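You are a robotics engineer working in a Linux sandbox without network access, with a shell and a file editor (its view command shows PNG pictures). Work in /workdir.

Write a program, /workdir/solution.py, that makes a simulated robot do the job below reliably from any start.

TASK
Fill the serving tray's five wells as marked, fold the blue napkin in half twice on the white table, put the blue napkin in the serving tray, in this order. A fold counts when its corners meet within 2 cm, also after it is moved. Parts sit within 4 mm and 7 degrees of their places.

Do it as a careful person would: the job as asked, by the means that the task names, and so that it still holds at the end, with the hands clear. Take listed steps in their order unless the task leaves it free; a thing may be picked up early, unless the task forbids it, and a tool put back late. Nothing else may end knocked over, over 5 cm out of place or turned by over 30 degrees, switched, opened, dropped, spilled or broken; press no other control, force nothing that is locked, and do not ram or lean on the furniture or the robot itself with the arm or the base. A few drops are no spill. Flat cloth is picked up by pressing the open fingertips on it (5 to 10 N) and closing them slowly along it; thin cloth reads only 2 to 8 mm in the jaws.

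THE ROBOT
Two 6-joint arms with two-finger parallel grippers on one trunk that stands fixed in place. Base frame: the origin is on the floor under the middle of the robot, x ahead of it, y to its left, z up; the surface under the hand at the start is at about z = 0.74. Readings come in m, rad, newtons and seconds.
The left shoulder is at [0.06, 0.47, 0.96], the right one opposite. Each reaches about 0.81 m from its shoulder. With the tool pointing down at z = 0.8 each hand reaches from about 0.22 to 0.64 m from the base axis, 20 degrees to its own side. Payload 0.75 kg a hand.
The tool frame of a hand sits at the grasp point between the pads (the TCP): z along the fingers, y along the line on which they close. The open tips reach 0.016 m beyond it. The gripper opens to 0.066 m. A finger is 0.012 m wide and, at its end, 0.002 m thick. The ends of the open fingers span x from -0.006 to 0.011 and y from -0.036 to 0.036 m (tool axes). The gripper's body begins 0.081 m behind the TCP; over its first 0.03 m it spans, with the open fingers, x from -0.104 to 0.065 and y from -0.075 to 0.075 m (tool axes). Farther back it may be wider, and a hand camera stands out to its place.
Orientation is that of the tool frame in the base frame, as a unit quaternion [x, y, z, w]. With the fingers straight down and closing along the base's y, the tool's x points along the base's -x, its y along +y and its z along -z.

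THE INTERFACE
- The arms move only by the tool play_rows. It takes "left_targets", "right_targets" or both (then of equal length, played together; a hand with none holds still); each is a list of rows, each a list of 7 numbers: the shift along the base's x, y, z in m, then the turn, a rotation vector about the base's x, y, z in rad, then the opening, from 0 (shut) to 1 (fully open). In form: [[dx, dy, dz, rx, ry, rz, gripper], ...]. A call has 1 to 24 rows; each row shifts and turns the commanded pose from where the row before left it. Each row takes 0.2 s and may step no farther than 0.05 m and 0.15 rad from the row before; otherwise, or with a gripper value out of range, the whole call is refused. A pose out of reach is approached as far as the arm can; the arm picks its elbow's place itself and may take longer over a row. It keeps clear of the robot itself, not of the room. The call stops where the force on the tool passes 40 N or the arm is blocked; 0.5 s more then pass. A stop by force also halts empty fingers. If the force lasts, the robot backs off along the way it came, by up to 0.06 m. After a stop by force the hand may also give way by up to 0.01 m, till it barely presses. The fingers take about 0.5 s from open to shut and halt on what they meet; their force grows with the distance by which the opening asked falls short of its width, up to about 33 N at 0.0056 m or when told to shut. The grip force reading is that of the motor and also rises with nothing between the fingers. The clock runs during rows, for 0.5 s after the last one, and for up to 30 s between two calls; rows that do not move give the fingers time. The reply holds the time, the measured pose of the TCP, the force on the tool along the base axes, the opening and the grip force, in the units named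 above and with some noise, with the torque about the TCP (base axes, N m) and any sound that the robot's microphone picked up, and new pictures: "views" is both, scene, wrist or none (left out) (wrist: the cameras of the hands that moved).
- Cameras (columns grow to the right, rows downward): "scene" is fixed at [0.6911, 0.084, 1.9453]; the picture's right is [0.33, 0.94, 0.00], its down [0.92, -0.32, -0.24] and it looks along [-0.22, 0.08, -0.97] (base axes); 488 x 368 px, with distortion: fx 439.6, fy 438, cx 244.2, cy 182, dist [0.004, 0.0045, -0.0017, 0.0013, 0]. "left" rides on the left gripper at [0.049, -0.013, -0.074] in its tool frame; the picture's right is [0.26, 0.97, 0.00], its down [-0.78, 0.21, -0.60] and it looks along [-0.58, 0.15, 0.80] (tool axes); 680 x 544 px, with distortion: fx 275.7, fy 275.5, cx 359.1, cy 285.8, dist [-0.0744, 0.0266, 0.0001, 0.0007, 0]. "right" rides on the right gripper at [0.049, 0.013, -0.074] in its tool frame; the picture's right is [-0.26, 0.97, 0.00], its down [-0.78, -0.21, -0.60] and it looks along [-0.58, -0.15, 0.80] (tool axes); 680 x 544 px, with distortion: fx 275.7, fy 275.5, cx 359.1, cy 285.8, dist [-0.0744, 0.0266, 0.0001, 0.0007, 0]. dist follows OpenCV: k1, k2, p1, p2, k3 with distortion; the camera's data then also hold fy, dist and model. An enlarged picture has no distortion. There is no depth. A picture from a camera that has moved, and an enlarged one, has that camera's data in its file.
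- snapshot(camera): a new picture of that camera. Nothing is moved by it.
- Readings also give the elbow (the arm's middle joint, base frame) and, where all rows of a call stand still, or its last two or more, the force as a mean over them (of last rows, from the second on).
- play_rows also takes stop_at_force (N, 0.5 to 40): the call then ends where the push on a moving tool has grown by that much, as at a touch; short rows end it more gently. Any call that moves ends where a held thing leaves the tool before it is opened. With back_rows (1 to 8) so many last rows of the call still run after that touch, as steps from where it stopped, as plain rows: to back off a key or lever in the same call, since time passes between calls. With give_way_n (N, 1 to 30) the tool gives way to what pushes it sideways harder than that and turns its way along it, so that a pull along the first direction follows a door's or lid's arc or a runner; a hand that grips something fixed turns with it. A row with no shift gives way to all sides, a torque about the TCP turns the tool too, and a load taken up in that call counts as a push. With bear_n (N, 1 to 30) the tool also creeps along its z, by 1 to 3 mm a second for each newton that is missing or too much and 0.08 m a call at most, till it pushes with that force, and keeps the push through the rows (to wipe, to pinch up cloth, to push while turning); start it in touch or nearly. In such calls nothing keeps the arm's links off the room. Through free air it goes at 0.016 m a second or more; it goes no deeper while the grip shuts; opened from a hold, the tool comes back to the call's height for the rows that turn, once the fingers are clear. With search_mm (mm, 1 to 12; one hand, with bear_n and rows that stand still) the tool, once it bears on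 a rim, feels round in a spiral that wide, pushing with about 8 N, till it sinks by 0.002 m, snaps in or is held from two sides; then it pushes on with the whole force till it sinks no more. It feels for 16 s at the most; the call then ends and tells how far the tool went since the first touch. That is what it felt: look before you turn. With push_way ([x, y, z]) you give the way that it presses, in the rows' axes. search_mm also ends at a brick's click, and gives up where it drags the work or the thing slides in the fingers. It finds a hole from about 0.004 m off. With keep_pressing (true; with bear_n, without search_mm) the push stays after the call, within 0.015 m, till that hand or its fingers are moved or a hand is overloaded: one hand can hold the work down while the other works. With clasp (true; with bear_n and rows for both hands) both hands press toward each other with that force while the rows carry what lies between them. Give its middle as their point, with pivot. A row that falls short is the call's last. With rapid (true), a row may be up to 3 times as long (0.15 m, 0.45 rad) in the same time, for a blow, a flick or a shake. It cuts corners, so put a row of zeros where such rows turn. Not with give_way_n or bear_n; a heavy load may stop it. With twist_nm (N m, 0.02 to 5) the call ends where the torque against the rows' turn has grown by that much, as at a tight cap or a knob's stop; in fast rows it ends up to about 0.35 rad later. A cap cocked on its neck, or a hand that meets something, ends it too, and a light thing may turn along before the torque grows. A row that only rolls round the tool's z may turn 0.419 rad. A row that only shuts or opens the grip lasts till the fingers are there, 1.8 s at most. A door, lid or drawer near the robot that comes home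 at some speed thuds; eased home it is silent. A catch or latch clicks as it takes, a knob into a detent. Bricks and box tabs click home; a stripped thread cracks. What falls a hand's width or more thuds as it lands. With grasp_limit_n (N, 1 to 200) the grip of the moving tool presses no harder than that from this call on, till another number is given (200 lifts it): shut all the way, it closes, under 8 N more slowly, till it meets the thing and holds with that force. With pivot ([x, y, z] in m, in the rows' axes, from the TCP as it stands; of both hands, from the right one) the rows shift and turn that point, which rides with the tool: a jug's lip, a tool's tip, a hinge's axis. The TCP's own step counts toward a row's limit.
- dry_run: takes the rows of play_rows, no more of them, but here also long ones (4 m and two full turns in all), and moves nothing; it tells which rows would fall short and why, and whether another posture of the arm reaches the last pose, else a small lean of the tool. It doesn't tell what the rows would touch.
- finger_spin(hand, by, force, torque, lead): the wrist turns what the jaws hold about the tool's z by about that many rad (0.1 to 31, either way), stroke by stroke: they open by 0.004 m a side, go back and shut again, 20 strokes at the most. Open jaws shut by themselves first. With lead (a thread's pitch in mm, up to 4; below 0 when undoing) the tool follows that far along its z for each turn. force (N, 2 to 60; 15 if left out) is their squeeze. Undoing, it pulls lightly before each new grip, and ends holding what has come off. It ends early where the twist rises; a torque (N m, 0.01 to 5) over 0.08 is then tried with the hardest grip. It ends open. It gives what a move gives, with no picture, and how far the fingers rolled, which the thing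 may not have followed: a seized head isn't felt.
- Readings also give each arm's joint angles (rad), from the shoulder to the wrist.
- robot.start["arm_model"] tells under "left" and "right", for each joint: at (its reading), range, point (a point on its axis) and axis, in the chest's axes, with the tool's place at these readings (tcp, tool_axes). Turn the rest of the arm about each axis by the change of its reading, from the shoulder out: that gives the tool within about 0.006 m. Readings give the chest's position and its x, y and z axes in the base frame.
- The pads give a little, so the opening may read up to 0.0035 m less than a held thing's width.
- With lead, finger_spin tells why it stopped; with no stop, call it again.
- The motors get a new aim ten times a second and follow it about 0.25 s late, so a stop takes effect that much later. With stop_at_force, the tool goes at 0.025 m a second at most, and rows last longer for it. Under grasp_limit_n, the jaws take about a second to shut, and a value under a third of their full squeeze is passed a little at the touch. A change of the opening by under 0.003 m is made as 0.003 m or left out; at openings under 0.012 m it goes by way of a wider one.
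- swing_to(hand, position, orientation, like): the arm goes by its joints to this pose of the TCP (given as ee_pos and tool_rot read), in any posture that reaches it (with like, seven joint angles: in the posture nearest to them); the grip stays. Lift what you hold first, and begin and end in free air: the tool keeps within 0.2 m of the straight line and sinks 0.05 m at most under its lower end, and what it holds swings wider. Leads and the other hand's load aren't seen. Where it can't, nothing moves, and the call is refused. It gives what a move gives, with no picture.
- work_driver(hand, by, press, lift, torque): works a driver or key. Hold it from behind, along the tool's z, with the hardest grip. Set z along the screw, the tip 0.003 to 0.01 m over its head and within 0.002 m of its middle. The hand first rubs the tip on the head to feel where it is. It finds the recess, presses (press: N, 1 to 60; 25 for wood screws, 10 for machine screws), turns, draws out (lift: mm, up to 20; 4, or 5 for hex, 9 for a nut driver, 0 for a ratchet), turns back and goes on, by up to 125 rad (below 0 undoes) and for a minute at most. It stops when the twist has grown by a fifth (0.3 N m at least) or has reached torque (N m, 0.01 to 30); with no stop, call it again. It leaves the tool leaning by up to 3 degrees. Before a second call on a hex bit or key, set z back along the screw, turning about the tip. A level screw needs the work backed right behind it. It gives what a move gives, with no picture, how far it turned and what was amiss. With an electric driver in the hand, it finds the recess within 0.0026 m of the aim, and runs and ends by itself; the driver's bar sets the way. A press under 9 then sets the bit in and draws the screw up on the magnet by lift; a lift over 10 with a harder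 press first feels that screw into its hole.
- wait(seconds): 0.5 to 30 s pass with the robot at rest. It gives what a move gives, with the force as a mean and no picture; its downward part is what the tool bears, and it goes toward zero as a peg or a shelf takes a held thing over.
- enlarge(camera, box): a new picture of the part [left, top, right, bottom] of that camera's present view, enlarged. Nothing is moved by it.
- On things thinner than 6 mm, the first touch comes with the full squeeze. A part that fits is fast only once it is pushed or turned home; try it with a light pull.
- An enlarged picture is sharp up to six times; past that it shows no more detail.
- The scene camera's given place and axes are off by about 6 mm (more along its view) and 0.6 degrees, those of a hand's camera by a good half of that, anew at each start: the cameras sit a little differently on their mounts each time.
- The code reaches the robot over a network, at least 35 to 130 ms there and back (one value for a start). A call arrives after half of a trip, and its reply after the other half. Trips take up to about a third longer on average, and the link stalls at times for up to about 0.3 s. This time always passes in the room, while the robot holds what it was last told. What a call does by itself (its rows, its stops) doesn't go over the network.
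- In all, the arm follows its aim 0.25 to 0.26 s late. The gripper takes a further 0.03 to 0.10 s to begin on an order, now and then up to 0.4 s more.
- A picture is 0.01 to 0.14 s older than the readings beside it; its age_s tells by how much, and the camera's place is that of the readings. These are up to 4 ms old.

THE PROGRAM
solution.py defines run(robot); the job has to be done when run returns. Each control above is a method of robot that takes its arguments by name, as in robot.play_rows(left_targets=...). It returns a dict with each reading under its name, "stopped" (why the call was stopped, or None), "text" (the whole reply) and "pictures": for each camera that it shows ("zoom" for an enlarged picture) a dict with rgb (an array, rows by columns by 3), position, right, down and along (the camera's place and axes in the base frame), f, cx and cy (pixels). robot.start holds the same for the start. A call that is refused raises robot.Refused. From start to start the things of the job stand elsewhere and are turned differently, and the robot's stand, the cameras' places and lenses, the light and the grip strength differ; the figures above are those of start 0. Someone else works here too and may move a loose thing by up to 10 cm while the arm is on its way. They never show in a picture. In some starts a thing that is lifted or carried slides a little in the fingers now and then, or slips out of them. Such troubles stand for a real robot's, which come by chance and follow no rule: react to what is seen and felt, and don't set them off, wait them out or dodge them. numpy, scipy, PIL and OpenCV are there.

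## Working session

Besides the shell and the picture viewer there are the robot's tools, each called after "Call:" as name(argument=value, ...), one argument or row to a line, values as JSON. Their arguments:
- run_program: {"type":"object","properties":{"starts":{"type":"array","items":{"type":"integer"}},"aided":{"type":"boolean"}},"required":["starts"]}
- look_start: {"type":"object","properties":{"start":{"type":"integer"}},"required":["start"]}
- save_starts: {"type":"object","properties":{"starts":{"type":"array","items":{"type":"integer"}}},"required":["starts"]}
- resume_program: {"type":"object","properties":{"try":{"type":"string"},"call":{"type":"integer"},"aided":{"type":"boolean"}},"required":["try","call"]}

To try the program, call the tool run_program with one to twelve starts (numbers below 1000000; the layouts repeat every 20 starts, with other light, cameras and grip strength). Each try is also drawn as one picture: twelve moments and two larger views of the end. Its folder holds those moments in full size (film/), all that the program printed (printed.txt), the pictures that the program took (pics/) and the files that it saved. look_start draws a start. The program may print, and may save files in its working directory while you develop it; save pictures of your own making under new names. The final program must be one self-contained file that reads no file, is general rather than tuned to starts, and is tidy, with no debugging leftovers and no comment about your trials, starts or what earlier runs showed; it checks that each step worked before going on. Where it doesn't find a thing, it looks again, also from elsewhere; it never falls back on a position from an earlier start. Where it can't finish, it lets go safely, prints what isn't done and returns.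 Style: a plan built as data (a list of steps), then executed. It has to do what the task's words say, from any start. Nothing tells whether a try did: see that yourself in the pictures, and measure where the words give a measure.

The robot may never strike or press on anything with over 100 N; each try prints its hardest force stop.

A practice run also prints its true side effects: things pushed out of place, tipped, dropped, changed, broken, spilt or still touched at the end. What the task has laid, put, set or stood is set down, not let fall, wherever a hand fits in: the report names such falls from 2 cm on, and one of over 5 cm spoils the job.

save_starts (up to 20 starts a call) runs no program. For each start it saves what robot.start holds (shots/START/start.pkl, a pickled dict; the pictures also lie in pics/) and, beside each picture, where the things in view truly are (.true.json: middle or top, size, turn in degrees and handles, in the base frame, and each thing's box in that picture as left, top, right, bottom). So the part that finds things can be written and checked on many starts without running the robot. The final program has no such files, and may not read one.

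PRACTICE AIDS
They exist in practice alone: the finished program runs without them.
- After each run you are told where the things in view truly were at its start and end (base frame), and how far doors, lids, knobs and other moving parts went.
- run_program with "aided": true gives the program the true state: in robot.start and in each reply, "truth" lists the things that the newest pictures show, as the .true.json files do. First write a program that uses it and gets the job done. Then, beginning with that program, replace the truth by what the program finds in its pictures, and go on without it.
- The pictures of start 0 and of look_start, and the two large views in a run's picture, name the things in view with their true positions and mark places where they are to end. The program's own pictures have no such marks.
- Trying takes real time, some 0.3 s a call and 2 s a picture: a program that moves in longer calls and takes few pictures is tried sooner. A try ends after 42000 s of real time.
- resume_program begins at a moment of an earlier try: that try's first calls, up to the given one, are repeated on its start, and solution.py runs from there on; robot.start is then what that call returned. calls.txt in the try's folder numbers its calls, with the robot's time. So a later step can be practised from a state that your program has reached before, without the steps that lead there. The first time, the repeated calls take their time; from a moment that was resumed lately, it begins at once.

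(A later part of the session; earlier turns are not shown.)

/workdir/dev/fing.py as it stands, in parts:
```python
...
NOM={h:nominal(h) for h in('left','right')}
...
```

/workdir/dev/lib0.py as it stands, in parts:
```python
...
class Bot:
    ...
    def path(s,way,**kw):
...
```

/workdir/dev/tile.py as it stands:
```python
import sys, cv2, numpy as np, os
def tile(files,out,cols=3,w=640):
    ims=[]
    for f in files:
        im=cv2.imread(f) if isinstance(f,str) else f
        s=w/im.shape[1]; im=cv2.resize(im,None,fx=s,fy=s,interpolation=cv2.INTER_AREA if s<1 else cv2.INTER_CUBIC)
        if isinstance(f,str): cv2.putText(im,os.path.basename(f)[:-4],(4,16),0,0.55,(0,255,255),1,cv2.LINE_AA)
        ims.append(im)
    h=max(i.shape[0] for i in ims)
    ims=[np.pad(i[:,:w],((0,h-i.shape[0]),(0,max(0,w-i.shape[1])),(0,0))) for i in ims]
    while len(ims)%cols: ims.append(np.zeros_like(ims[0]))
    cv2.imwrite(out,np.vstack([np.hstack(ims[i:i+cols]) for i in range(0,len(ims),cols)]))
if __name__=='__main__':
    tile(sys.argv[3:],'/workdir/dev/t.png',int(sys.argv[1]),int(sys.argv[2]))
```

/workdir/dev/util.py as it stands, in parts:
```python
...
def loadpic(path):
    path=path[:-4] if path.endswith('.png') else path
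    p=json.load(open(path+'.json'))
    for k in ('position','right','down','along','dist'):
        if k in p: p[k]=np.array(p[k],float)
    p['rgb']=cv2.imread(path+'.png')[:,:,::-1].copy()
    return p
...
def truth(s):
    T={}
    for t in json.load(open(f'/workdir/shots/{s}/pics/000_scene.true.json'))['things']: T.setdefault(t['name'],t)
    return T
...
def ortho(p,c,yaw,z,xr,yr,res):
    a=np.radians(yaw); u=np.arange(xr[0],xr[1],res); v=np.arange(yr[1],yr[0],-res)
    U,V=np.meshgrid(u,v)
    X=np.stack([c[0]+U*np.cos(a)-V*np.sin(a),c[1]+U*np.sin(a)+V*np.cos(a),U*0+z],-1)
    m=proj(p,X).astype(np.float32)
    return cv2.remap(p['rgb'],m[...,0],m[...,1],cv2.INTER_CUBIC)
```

View /workdir/dev/t.png

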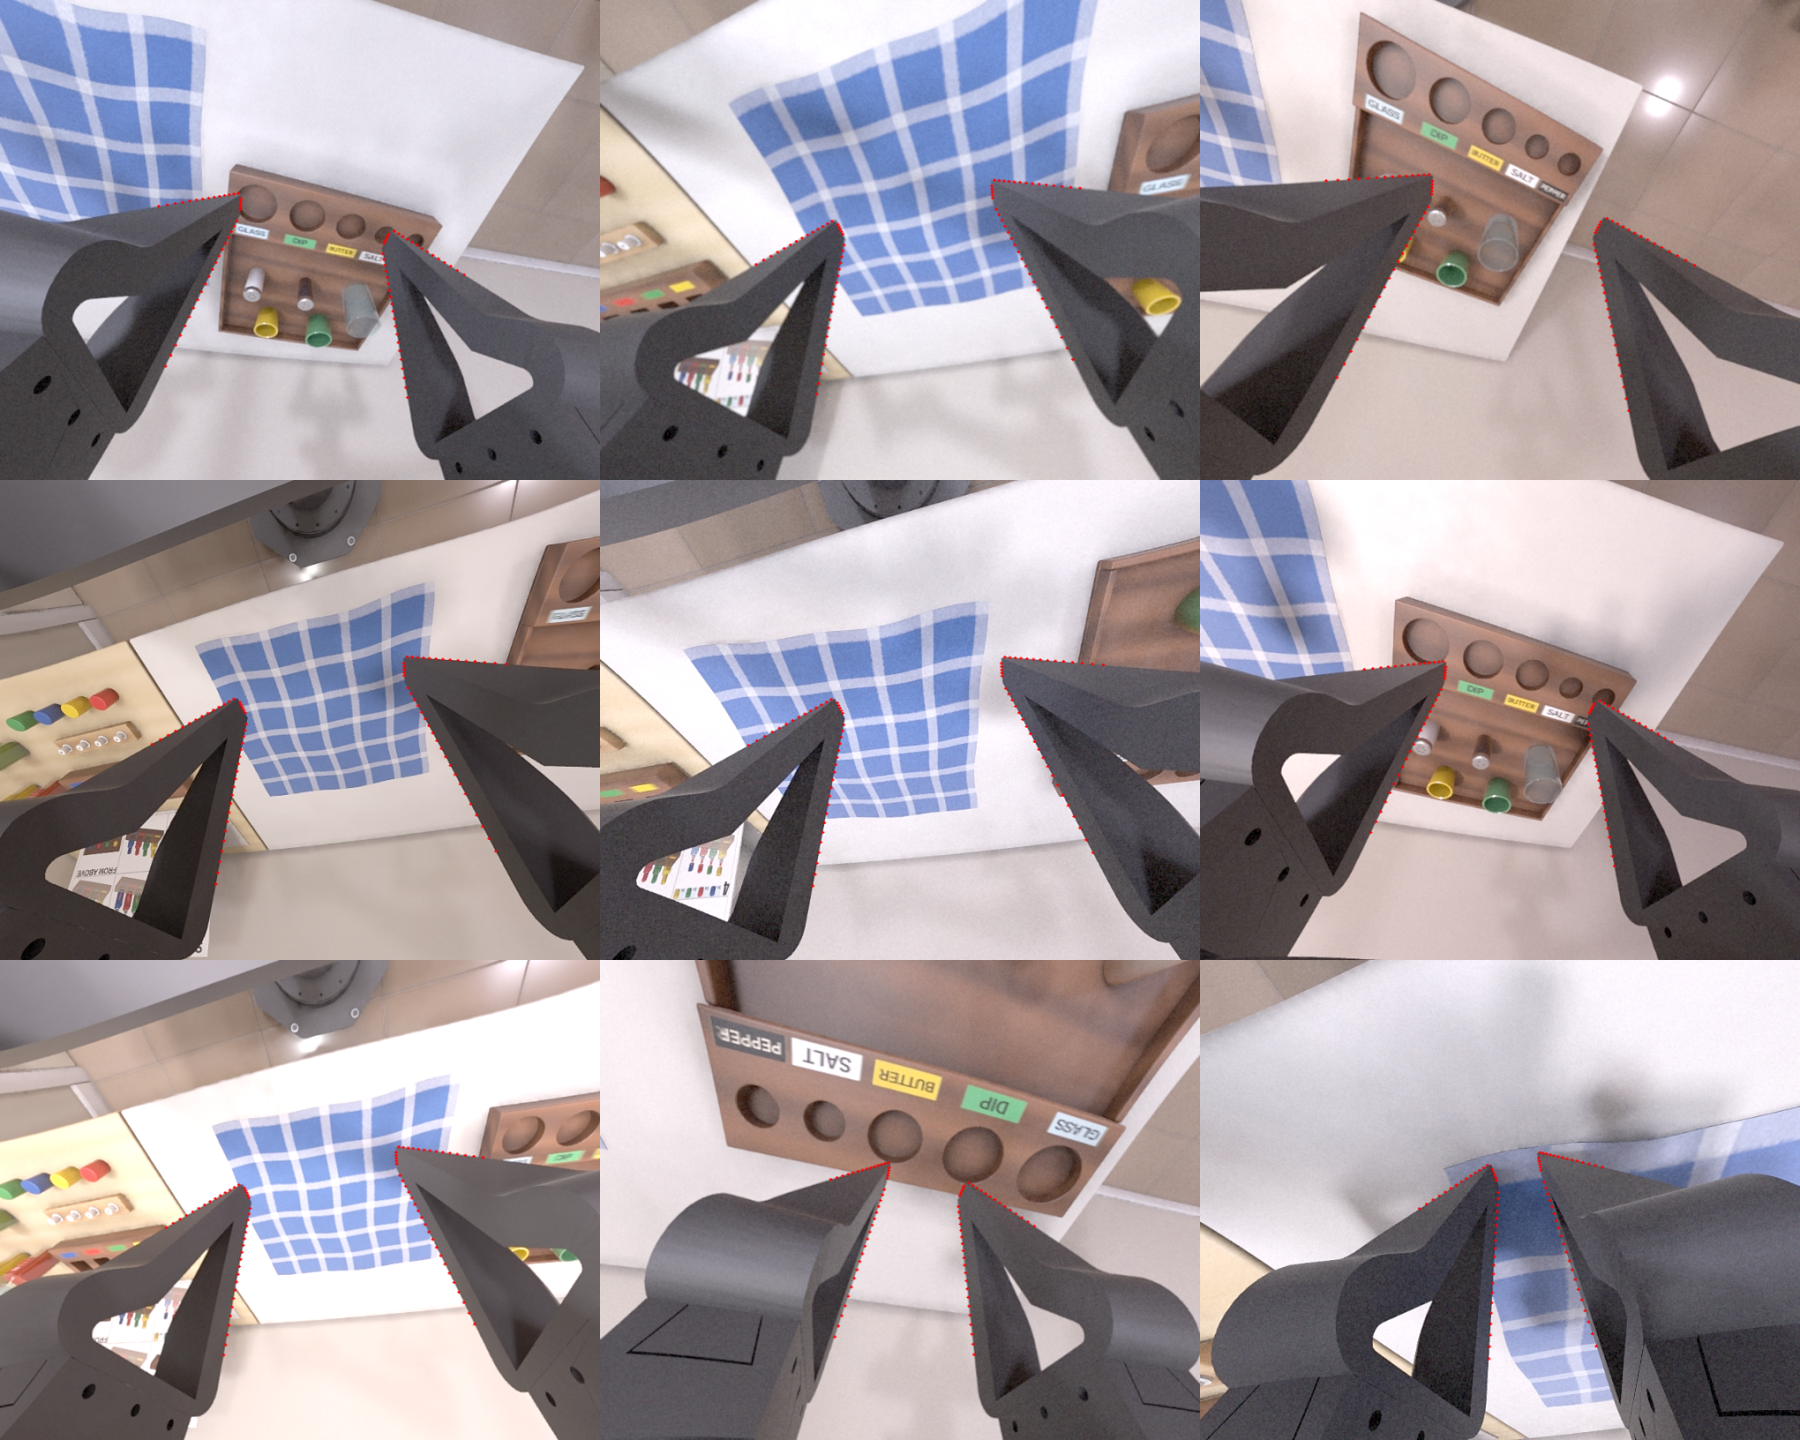

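```bash
cd /workdir; mkdir -p src; cat > src/a_geom.py <<'E'
"""Fills the serving tray's wells, folds the napkin twice and lays it in the tray."""
import cv2
import numpy as np
from scipy import ndimage
from scipy.optimize import least_squares
from scipy.spatial.transform import Rotation

HANDS = ("left", "right")
UP = np.array([0.0, 0.0, 1.0])
TABLE_Z = 0.74


# ---------------------------------------------------------------- geometry

def turn(vector):
    return Rotation.from_rotvec(vector).as_matrix()


def turn_vector(matrix):
    return Rotation.from_matrix(matrix[:3, :3]).as_rotvec()


def pose(position=(0, 0, 0), axes=None):
    result = np.eye(4)
    result[:3, 3] = position
    if axes is not None:
        result[:3, :3] = axes[:3, :3]
    return result


def inverse(frame):
    return pose(-frame[:3, :3].T @ frame[:3, 3], frame[:3, :3].T)


def apply(frame, points):
    return np.asarray(points, float) @ frame[:3, :3].T + frame[:3, 3]


def nudged(frame, step, pivot=None):
    """The frame shifted by step[:3] and turned by step[3:] about the pivot (default: its origin)."""
    pivot = frame[:3, 3] if pivot is None else pivot
    rotation = turn(step[3:6])
    return pose(pivot + step[:3] + rotation @ (frame[:3, 3] - pivot), rotation @ frame[:3, :3])


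def gap(frame, other):
    """The step that takes the frame to the other one."""
    return np.r_[other[:3, 3] - frame[:3, 3], turn_vector(other[:3, :3] @ frame[:3, :3].T)]


def unit(vectors):
    return vectors / (np.linalg.norm(vectors, axis=-1, keepdims=True) + 1e-12)


def heading(vector):
    return np.arctan2(vector[1], vector[0])


def level(angle):
    return np.array([np.cos(angle), np.sin(angle), 0.0])


def wrap(angle):
    return (angle + np.pi) % (2 * np.pi) - np.pi


def pointing_down(yaw, lean=0.0):
    """Tool axes with the hand camera facing along yaw and the fingers leaning that way."""
    return turn(UP * yaw) @ turn([0, -lean, 0]) @ np.diag([-1.0, 1.0, -1.0])


def grid(*axes):
    return np.stack(np.meshgrid(*axes, indexing="ij"), -1).reshape(-1, len(axes))


# ---------------------------------------------------------------- pictures

class View:
    """A picture together with its lens and the place of its camera."""

    def __init__(self, picture):
        self.rgb = np.asarray(picture["rgb"], np.float32)
        self.size = np.array(self.rgb.shape[1::-1])
        axes = np.stack([picture["right"], picture["down"], picture["along"]], 1)
        self.camera = pose(picture["position"], Rotation.from_matrix(axes).as_matrix())
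        self.focal = np.array([picture["f"], picture.get("fy", picture["f"])])
        self.middle = np.array([picture["cx"], picture["cy"]])
        self.dist = np.array(picture.get("dist", np.zeros(5)), float)
        self.hidden = np.zeros(self.rgb.shape[:2], np.uint8)
        self._blurred = {}

    def project(self, points, camera=None):
        local = apply(inverse(self.camera if camera is None else camera), points)
        return self.pixels(local)

    def pixels(self, local):
        depth = np.maximum(local[..., 2], 0.3 * np.linalg.norm(local, axis=-1))
        x, y = local[..., 0] / depth, local[..., 1] / depth
        k1, k2, p1, p2, k3 = self.dist
        r = x * x + y * y
        gain = 1 + r * (k1 + r * (k2 + r * k3))
        bent = np.stack([x * gain + 2 * p1 * x * y + p2 * (r + 2 * x * x),
                         y * gain + p1 * (r + 2 * y * y) + 2 * p2 * x * y], -1)
        return bent * self.focal + self.middle

    def on_plane(self, pixels, height, camera=None):
        camera = self.camera if camera is None else camera
        flat = (np.asarray(pixels, float).reshape(-1, 1, 2) - self.middle) / self.focal
        flat = cv2.undistortPoints(flat, np.eye(3), self.dist).reshape(-1, 2)
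        rays = np.c_[flat, np.ones(len(flat))] @ camera[:3, :3].T
        return camera[:3, 3] + rays * ((height - camera[2, 3]) / rays[:, 2:])

    def sees(self, pixels, margin=3):
        inside = ((pixels > margin) & (pixels < self.size - 1 - margin)).all(-1)
        index = np.clip(pixels, 0, self.size - 1).astype(int)
        return inside & (self.hidden[index[..., 1], index[..., 0]] == 0)

    def colour(self, pixels, blur=0.7):
        if blur not in self._blurred:
            self._blurred[blur] = cv2.GaussianBlur(self.rgb, (0, 0), blur)
        return sample(self._blurred[blur], pixels)

    def log_colour(self, pixels, blur=0.7):
        return np.log(self.colour(pixels, blur) + 8)


def sample(image, pixels):
    """The image's values at these pixel positions, interpolated."""
    flat = np.asarray(pixels, np.float32).reshape(-1, 2)
    padded = np.pad(flat, ((0, -len(flat) % 1024 or 1024 * (len(flat) == 0)), (0, 0))).reshape(-1, 1024, 2)
    values = cv2.remap(image, padded, None, cv2.INTER_LINEAR, borderMode=cv2.BORDER_REPLICATE)
    return values.reshape(-1, *image.shape[2:])[:len(flat)].reshape(*np.shape(pixels)[:-1], *image.shape[2:])


class Edges:
    """Points on a thing's edges, each with its direction and the change of log colour from its left to its right."""

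    def __init__(self, points=(), tangents=(), steps=()):
        self.points, self.tangents, self.steps = (np.reshape(a, (-1, 3)) for a in (points, tangents, steps))

    def __add__(self, other):
        return Edges(np.r_[self.points, other.points], np.r_[self.tangents, other.tangents],
                     np.r_[self.steps, other.steps])

    def __getitem__(self, index):
        return Edges(self.points[index], self.tangents[index], self.steps[index])

    def moved(self, frame):
        return Edges(apply(frame, self.points), self.tangents @ frame[:3, :3].T, self.steps)

    @staticmethod
    def line(start, end, step, count):
        start, end = np.array(start, float), np.array(end, float)
        shares = (np.arange(count)[:, None] + 1) / (count + 1)
        return Edges(start + shares * (end - start), [unit(end - start)] * count, [step] * count)

    @staticmethod
    def circle(middle, radius, step, count):
        angles = np.arange(count) * 2 * np.pi / count
        radial = np.stack([np.cos(angles), np.sin(angles), 0 * angles], 1)
        return Edges(middle + radius * radial, np.cross(UP, radial), [step] * count)

    def in_picture(self, view, camera):
        """Pixel positions, and the unit normals that point to each edge's right."""
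        pixels = view.project(self.points, camera)
        along = unit(view.project(self.points + 1e-4 * self.tangents, camera) - pixels)
        return pixels, np.stack([-along[:, 1], along[:, 0]], 1)


def likeness(seen, expected):
    """Near 1 where a change of log colour is the expected one, 0 or less where it is absent or wrong."""
    dot = (seen * expected).sum(-1)
    power = (expected ** 2).sum(-1)
    astray = np.maximum((seen ** 2).sum(-1) - dot ** 2 / power, 0) / power
    return np.clip(dot / power, -0.3, 1.0) - 1.5 * np.minimum(np.sqrt(astray), 0.4) * (dot > 0)


def locate_edges(view, edges, camera, radius):
    """Where each edge lies in the picture, sought along its normal; also which were in view and which were found."""
    pixels, normals = edges.in_picture(view, camera)
    offsets = np.arange(-radius - 2, radius + 2.01, 0.5)
    colours = view.colour(pixels[:, None] + normals[:, None] * offsets[:, None])
    logs = np.log(colours + 8)
    score = likeness(logs[:, 8:] - logs[:, :-8], edges.steps[:, None])
    slope = np.maximum(((colours[:, 6:-2] - colours[:, 2:-6]) * unit(edges.steps)[:, None]).sum(-1), 0)
    offsets = offsets[4:-4]
    merit = np.maximum(score, 0) * np.sqrt(slope) * np.exp(-0.5 * (offsets / (radius + 1)) ** 2)
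    best = merit.argmax(1)
    near = slope * (abs(offsets - offsets[best][:, None]) <= 2)
    weights = np.maximum(near - 0.6 * near.max(1, keepdims=True), 0) + 1e-9 * (offsets == offsets[best][:, None])
    shift = (weights * offsets).sum(1) / weights.sum(1)
    visible = view.sees(pixels + 3 * normals) & view.sees(pixels - 3 * normals)
    found = visible & (score[np.arange(len(best)), best] > 0.25) & (abs(shift) < radius - 0.25)
    return pixels + normals * shift[:, None], normals, visible, found


def fit_edges(view, edges_at, camera_at, guess, spread, radii=(8, 5, 3, 3)):
    """Refines parameters till the edges lie on those of the picture.

    edges_at(parameters) gives the edges and camera_at(parameters) the camera's pose among them. The parameters are
    held toward zero by their expected spread. Returns them with the count and the share of edges that were found.
    """
    x = np.array(guess, float)
    for radius in radii:
        targets, normals, visible, found = locate_edges(view, edges_at(x), camera_at(x), radius)

        def misfit(y):
            return ((view.project(edges_at(y).points, camera_at(y)) - targets) * normals).sum(1)[found]

        for _ in range(3):
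            errors = misfit(x)
            slopes = np.stack([(misfit(x + 1e-3 * row) - errors) * 1e3 for row in np.diag(spread)], 1)
            weights = 1 / (1 + (errors / (0.25 * radius)) ** 2) / 1.5 ** 2
            normal = slopes.T @ (slopes * weights[:, None]) + np.eye(len(x))
            x -= spread * np.linalg.solve(normal, slopes.T @ (weights * errors) + x / spread)
    good = int((abs(misfit(x)) < 1.2).sum())
    return x, good, good / max(visible.sum(), 1)


def best_cameras(view, edges, cameras, width, keep=1):
    """Indices of the camera poses under which the edges match the picture best, to within about width pixels."""
    _, normals = edges.in_picture(view, cameras[len(cameras) // 2])
    scores = []
    for chunk in np.array_split(cameras, len(cameras) // 400 + 1):
        pixels = view.pixels((edges.points - chunk[:, None, :3, 3]) @ chunk[:, :3, :3])
        change = (view.log_colour(pixels + width * normals, width / 2) -
                  view.log_colour(pixels - width * normals, width / 2))
        scores.append((likeness(change, edges.steps) * view.sees(pixels)).sum(1))
    return np.argsort(-np.concatenate(scores))[:keep]
E
cat > dev/col.py <<'E'
import sys; sys.path.insert(0,'/workdir/dev')
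from util import *
import glob
for s in (9,5,0):
    p=loadpic(f'runs/006_start{s}/pics/003_zoom');t=truth(s)['serving tray']
    o=ortho(p,t['centre'],t['yaw'],0.772,(-0.2,0.2),(-0.2,0.2),0.0006)
    cv2.imwrite(f'dev/o{s}.png',o[:,:,::-1])
from tile import tile
tile([f'dev/o{s}.png' for s in (9,5,0)],'dev/t.png',3,667)
E
python3 dev/col.py
```

```text
(no output)
```

View /workdir/dev/t.png

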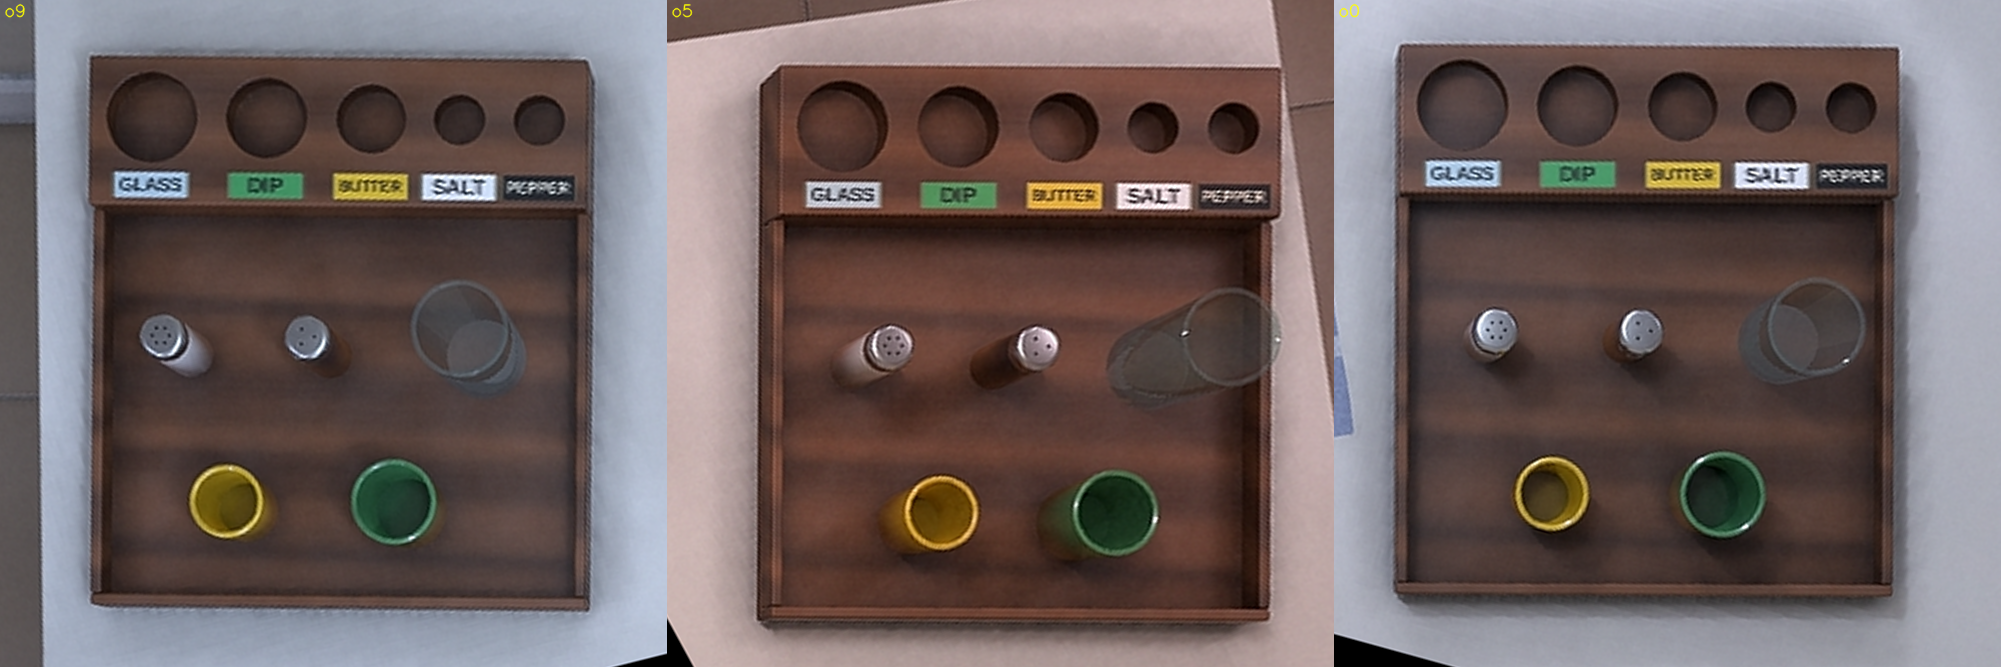

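```bash
cd /workdir; cat > dev/traym.py <<'E'
import sys; sys.path.insert(0,'/workdir/dev'); sys.path.insert(0,'/workdir/src')
from util import *
from a_geom import *
import fing
from tile import tile
FM,FD=pickle.load(open('dev/fing.pkl','rb'))
def mount(s,h):
    p,R=fing.NOM[h];d=FD[(s,h)];return pose(p+d[:3],R@turn(d[3:]))
def toolpose(r,h): return pose(r[h+'_ee_pos'],Rotation.from_quat(r[h+'_tool_rot']).as_matrix())
def hide(view,M,w):
    for sg in(-1,1):
        V=(FM+[0,w/2,0])*[1,sg,1]; A,B,C,D=V
        P=np.array([A+(D-A)*t for t in np.linspace(1.8,0,8)]+[B+(C-B)*t for t in np.linspace(0,1.3,8)])
        u=view.project(P,M); far=680 if u[0,0]>u[-1,0] else 0
        u=np.r_[u,[[u[-1,0],600],[far,600],[far,u[0,1]]]]
        cv2.fillPoly(view.hidden,[u.astype(np.int32)],1)
    view.hidden=cv2.dilate(view.hidden,np.ones((5,5)))
STEP=dict(table=np.array([0.6,0.95,1.1]),well=np.array([.3,.3,.28]),lab=np.array([[-.35,-.85,-1.1],[.3,-.65,-.5],[-.6,-.8,0.],[-.6,-1.0,-1.2],[.6,.3,.1]]))
P0=np.r_[[-.1126,-.0436,.0195,.0725,.1205],[.0272,.0242,.0208,.01545,.01545],.1285,.0877,.02225,.00765,.15,.165,.165,.024,.032,.149]
def tray_edges(P,eye):
    wx,wr=P[:5],P[5:10];wy,ly,lw,lh,hx,hy,hy2,rim,top,hx2=P[10:]
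    E=Edges();tag=[]
    for i in range(5):
        E+=Edges.circle([wx[i],wy,0.032],wr[i],STEP['well'],20);tag+=[f'w{i}']*20
        c=np.array([[wx[i]-lw,ly-lh],[wx[i]+lw,ly-lh],[wx[i]+lw,ly+lh],[wx[i]-lw,ly+lh]]);c=np.c_[c,[0.032]*4]
        for k in range(4): n=(9,4)[k%2];E+=Edges.line(c[k],c[(k+1)%4],STEP['lab'][i],n);tag+=[f'l{i}']*n
    for a,b,z,n in (((-hx2,-hy2),(hx2,-hy2),rim,24),((hx2,-hy2),(hx2,.075),rim,20),((hx,.075),(hx,hy),top,10),((hx,hy),(-hx,hy),top,30),((-hx,hy),(-hx,.075),top,10),((-hx2,.075),(-hx2,-hy2),rim,20)):
        out=np.array([b[1]-a[1],a[0]-b[0]]); zz=0 if out@(eye[:2]-a)>0 else z
        E+=Edges.line([*a,zz],[*b,zz],STEP['table'],n);tag+=['t' if zz else 'b']*n
    return E,np.array(tag)
def draw(view,E,cam,r=3):
    im=np.clip((view.rgb/255.)**0.7*280,0,255).astype(np.uint8)[:,:,::-1].copy()
    q,n,vis,fd=locate_edges(view,E,cam,r);u,_=E.in_picture(view,cam)
    for a,v,f in zip(u,vis,fd):
        if v: cv2.circle(im,(int(a[0]*16),int(a[1]*16)),20,(0,255,0) if f else (0,0,255),-1,cv2.LINE_AA,4)
    return im
def coarse(view,E,cam,pivot):
    for ang,st,sh,width in ((0.13,0.026,[0],6),(0.027,0.009,[-.008,0,.008],3)):
        r=np.arange(-ang,ang+1e-6,st);g=grid(sh,sh,sh,r,r,r)
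        Rm=Rotation.from_rotvec(g[:,3:]).as_matrix();C=np.tile(np.eye(4),(len(g),1,1));C[:,:3,:3]=Rm@cam[:3,:3];C[:,:3,3]=pivot+g[:,:3]+Rm@(cam[:3,3]-pivot)
        Es=E[view.sees(view.project(E.points,cam),-20)];Es=Es[::max(1,len(Es.points)//150)]
        cam=C[best_cameras(view,Es,C,width)[0]]
    return cam
if __name__=='__main__':
    data=[];ims=[]
    for s in (9,5,0):
        st,log=pickle.load(open(f'runs/006_start{s}/log.pkl','rb'));t=truth(s)['serving tray']
        W=pose([*t['centre'][:2],0.74],turn(UP*np.radians(t['yaw'])))
        for r in [st]+log[2:]:
            v=View(r['pictures']['left']);M=mount(s,'left');hide(v,M,0.066)
            T=inverse(W)@toolpose(r,'left');cam0=T@M;E,tag=tray_edges(P0,cam0[:3,3])
            cam=coarse(v,E,cam0,T[:3,3]);E,tag=tray_edges(P0,cam[:3,3])
            x,n,sh=fit_edges(v,lambda x:E,lambda x:nudged(cam,x),np.zeros(6),np.r_[[.02]*3,[.1]*3]);cam=nudged(cam,x)
            d=gap(W@T,W@cam@inverse(M));print(s,n,round(sh,2),(d[:3]*1000).round(1),np.degrees(d[3:]).round(1))
            data.append((s,r,v,cam,W,n,sh));ims.append(draw(v,E,cam))
    tile(ims[:3]+ims[15:21]+ims[30:33],'dev/t.png',4,480)
    pickle.dump([(s,{k:v for k,v in r.items()},cam,W,n,sh) for s,r,v,cam,W,n,sh in data],open('dev/trayfits.pkl','wb'))
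    st={}
    for s,r,v,cam,W,n,sh in data:
        E,tag=tray_edges(P0,cam[:3,3]);u,nn=E.in_picture(v,cam);ok=v.sees(u,5);d=v.log_colour(u+2*nn)-v.log_colour(u-2*nn)
        for t in set(tag): st.setdefault(t,[]).append(d[ok&(tag==t)])
    for t in sorted(st): a=np.concatenate(st[t]);print(t,len(a),np.median(a,0),a.std(0))
E
time python3 dev/traym.py
```

```text
9 169 0.92 [-2.8 -0.9  0.3] [-0.3 -0.6 -2. ]
9 244 0.98 [-0.3  1.1  0.4] [ 0.1 -1.1 -1.9]
9 248 0.97 [-2.6  2.2  0.2] [-0.2  0.4 -2.5]
9 269 0.96 [1.  2.1 0.4] [-0.8 -0.6 -2.3]
9 180 0.96 [-2.  -0.3  0.9] [-0.5 -0.8 -2.1]
9 151 0.76 [-0.1 -1.6  8. ] [-0.4  1.3 -2. ]
9 214 0.99 [-1.7  0.7 -0.4] [ 0.3 -0.4 -2.2]
9 179 0.88 [-1.4  1.3  2.5] [-0.1 -0.9 -2. ]
9 239 0.83 [-2.8  3.5  6.9] [-0.3  0.5 -2.2]
9 243 0.91 [5.5 0.3 4.6] [-0.5  1.9 -2.2]
9 282 0.95 [1.3 1.4 1.2] [-1.1  0.4 -2.3]
9 204 0.99 [-1.1  1.3 -0.7] [-0.7 -0.6 -2.3]
9 247 0.83 [-1.4  7.7  5.1] [-0.8  0.4 -3.2]
9 276 0.97 [0.6 1.7 0.7] [-0.6 -0.6 -2.3]
9 275 0.98 [-0.8  2.   1.3] [-0.8 -0.2 -2.5]
5 318 0.98 [-1.7 -2.3  0.2] [-1.7  0.5  2.4]
5 288 0.96 [-1.5 -0.8 -0.6] [-1.1  1.1  2.8]
5 51 0.73 [ 4.5 -3.7  7.6] [0.6 1.  2.4]
5 83 0.86 [4.9 0.7 8.1] [-1.   1.3  2.2]
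5 215 0.83 [-0.7  2.9  3.8] [-2.9  0.6  2.7]
5 183 0.96 [-1.7 -0.9  0.1] [-0.6  1.1  2.9]
5 159 0.96 [ 0.5 -0.3  1.1] [-2.4  1.   2.7]
5 183 0.97 [-0.8 -1.1 -2.3] [-0.3  0.9  3.4]
5 79 0.99 [-0.7 -0.4  2.9] [-0.8  1.2  2.8]
5 222 0.97 [-1.9  1.1 -1.5] [-1.3  1.1  2.8]
5 80 0.98 [0.9 0.6 2.9] [-1.4  1.4  2.8]
5 45 0.85 [-4.1 -0.1  6.1] [-2.   0.8  2.4]
5 132 0.96 [ 0.5 -0.8  2.8] [-1.2  1.2  2.8]
5 37 0.77 [2.2 7.  6. ] [-2.7  1.3  1.9]
5 158 1.0 [-0.9 -0.9  1.8] [-0.9  1.1  2.6]
0 252 0.99 [ 0.2 -0.6 -1.5] [ 1.5  0.4 -2.8]
0 245 0.91 [-1.5 -0.8  1.8] [ 0.7  1.1 -2.8]
0 99 0.95 [-1.1  0.2  0.3] [ 1.8  0.2 -2.8]
0 191 0.88 [-2.4 -1.3  0.3] [ 1.   0.2 -3.2]
0 298 0.93 [ 0.7 -0.6  0.2] [ 2.3  1.3 -2.7]
0 265 0.84 [-2.  -3.6 -1.7] [ 1.3 -0.  -3.5]
0 177 0.96 [-2.2 -0.9  0. ] [ 1.2 -0.2 -3.2]
0 100 0.82 [-1.4 -1.6  0.1] [ 1.4  0.1 -3.1]
0 225 0.97 [-1.2 -1.  -0.7] [ 1.8  0.5 -3. ]
0 242 0.89 [-1.9 -1.   0.1] [ 0.6  0.6 -3.2]
0 250 0.89 [-3.6 -2.4 -1.2] [ 1.  -0.2 -3.2]
0 282 0.95 [-1.2 -0.2  0.1] [ 1.   0.7 -2.9]
0 226 0.94 [-1.5 -0.2 -0.8] [ 2.   0.7 -2.7]
0 268 0.88 [-2.5 -1.7 -1.6] [ 1.1  0.4 -3.2]
0 174 0.96 [-2.3 -1.4 -0.7] [ 1.1 -0.2 -3.3]
b 190 [0.3707 0.6102 0.7445] [0.2668 0.2814 0.2863]
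l0 925 [-0.4639 -0.7653 -0.9098] [0.1475 0.1811 0.2013]
l1 996 [ 0.092  -0.5369 -0.362 ] [0.0925 0.1158 0.1294]
l2 857 [-0.6418 -0.7559 -0.1506] [0.0752 0.098  0.1023]
l3 689 [-0.6922 -0.9145 -1.0314] [0.0911 0.1329 0.1518]
l4 674 [0.5987 0.4337 0.3028] [0.1975 0.2124 0.2257]
t 2686 [0.4627 0.6929 0.8234] [0.2124 0.2393 0.2714]
w0 632 [0.5665 0.6563 0.703 ] [0.3061 0.404  0.4811]
w1 631 [0.6223 0.6958 0.7267] [0.2962 0.3907 0.4606]
w2 554 [0.6423 0.7014 0.7411] [0.2842 0.3618 0.4193]
w3 483 [0.6964 0.7623 0.7925] [0.2738 0.3425 0.3923]
w4 434 [0.775  0.8642 0.8972] [0.313  0.3716 0.4057]
real	0m32.104s
user	0m30.460s
sys	0m2.481s
```

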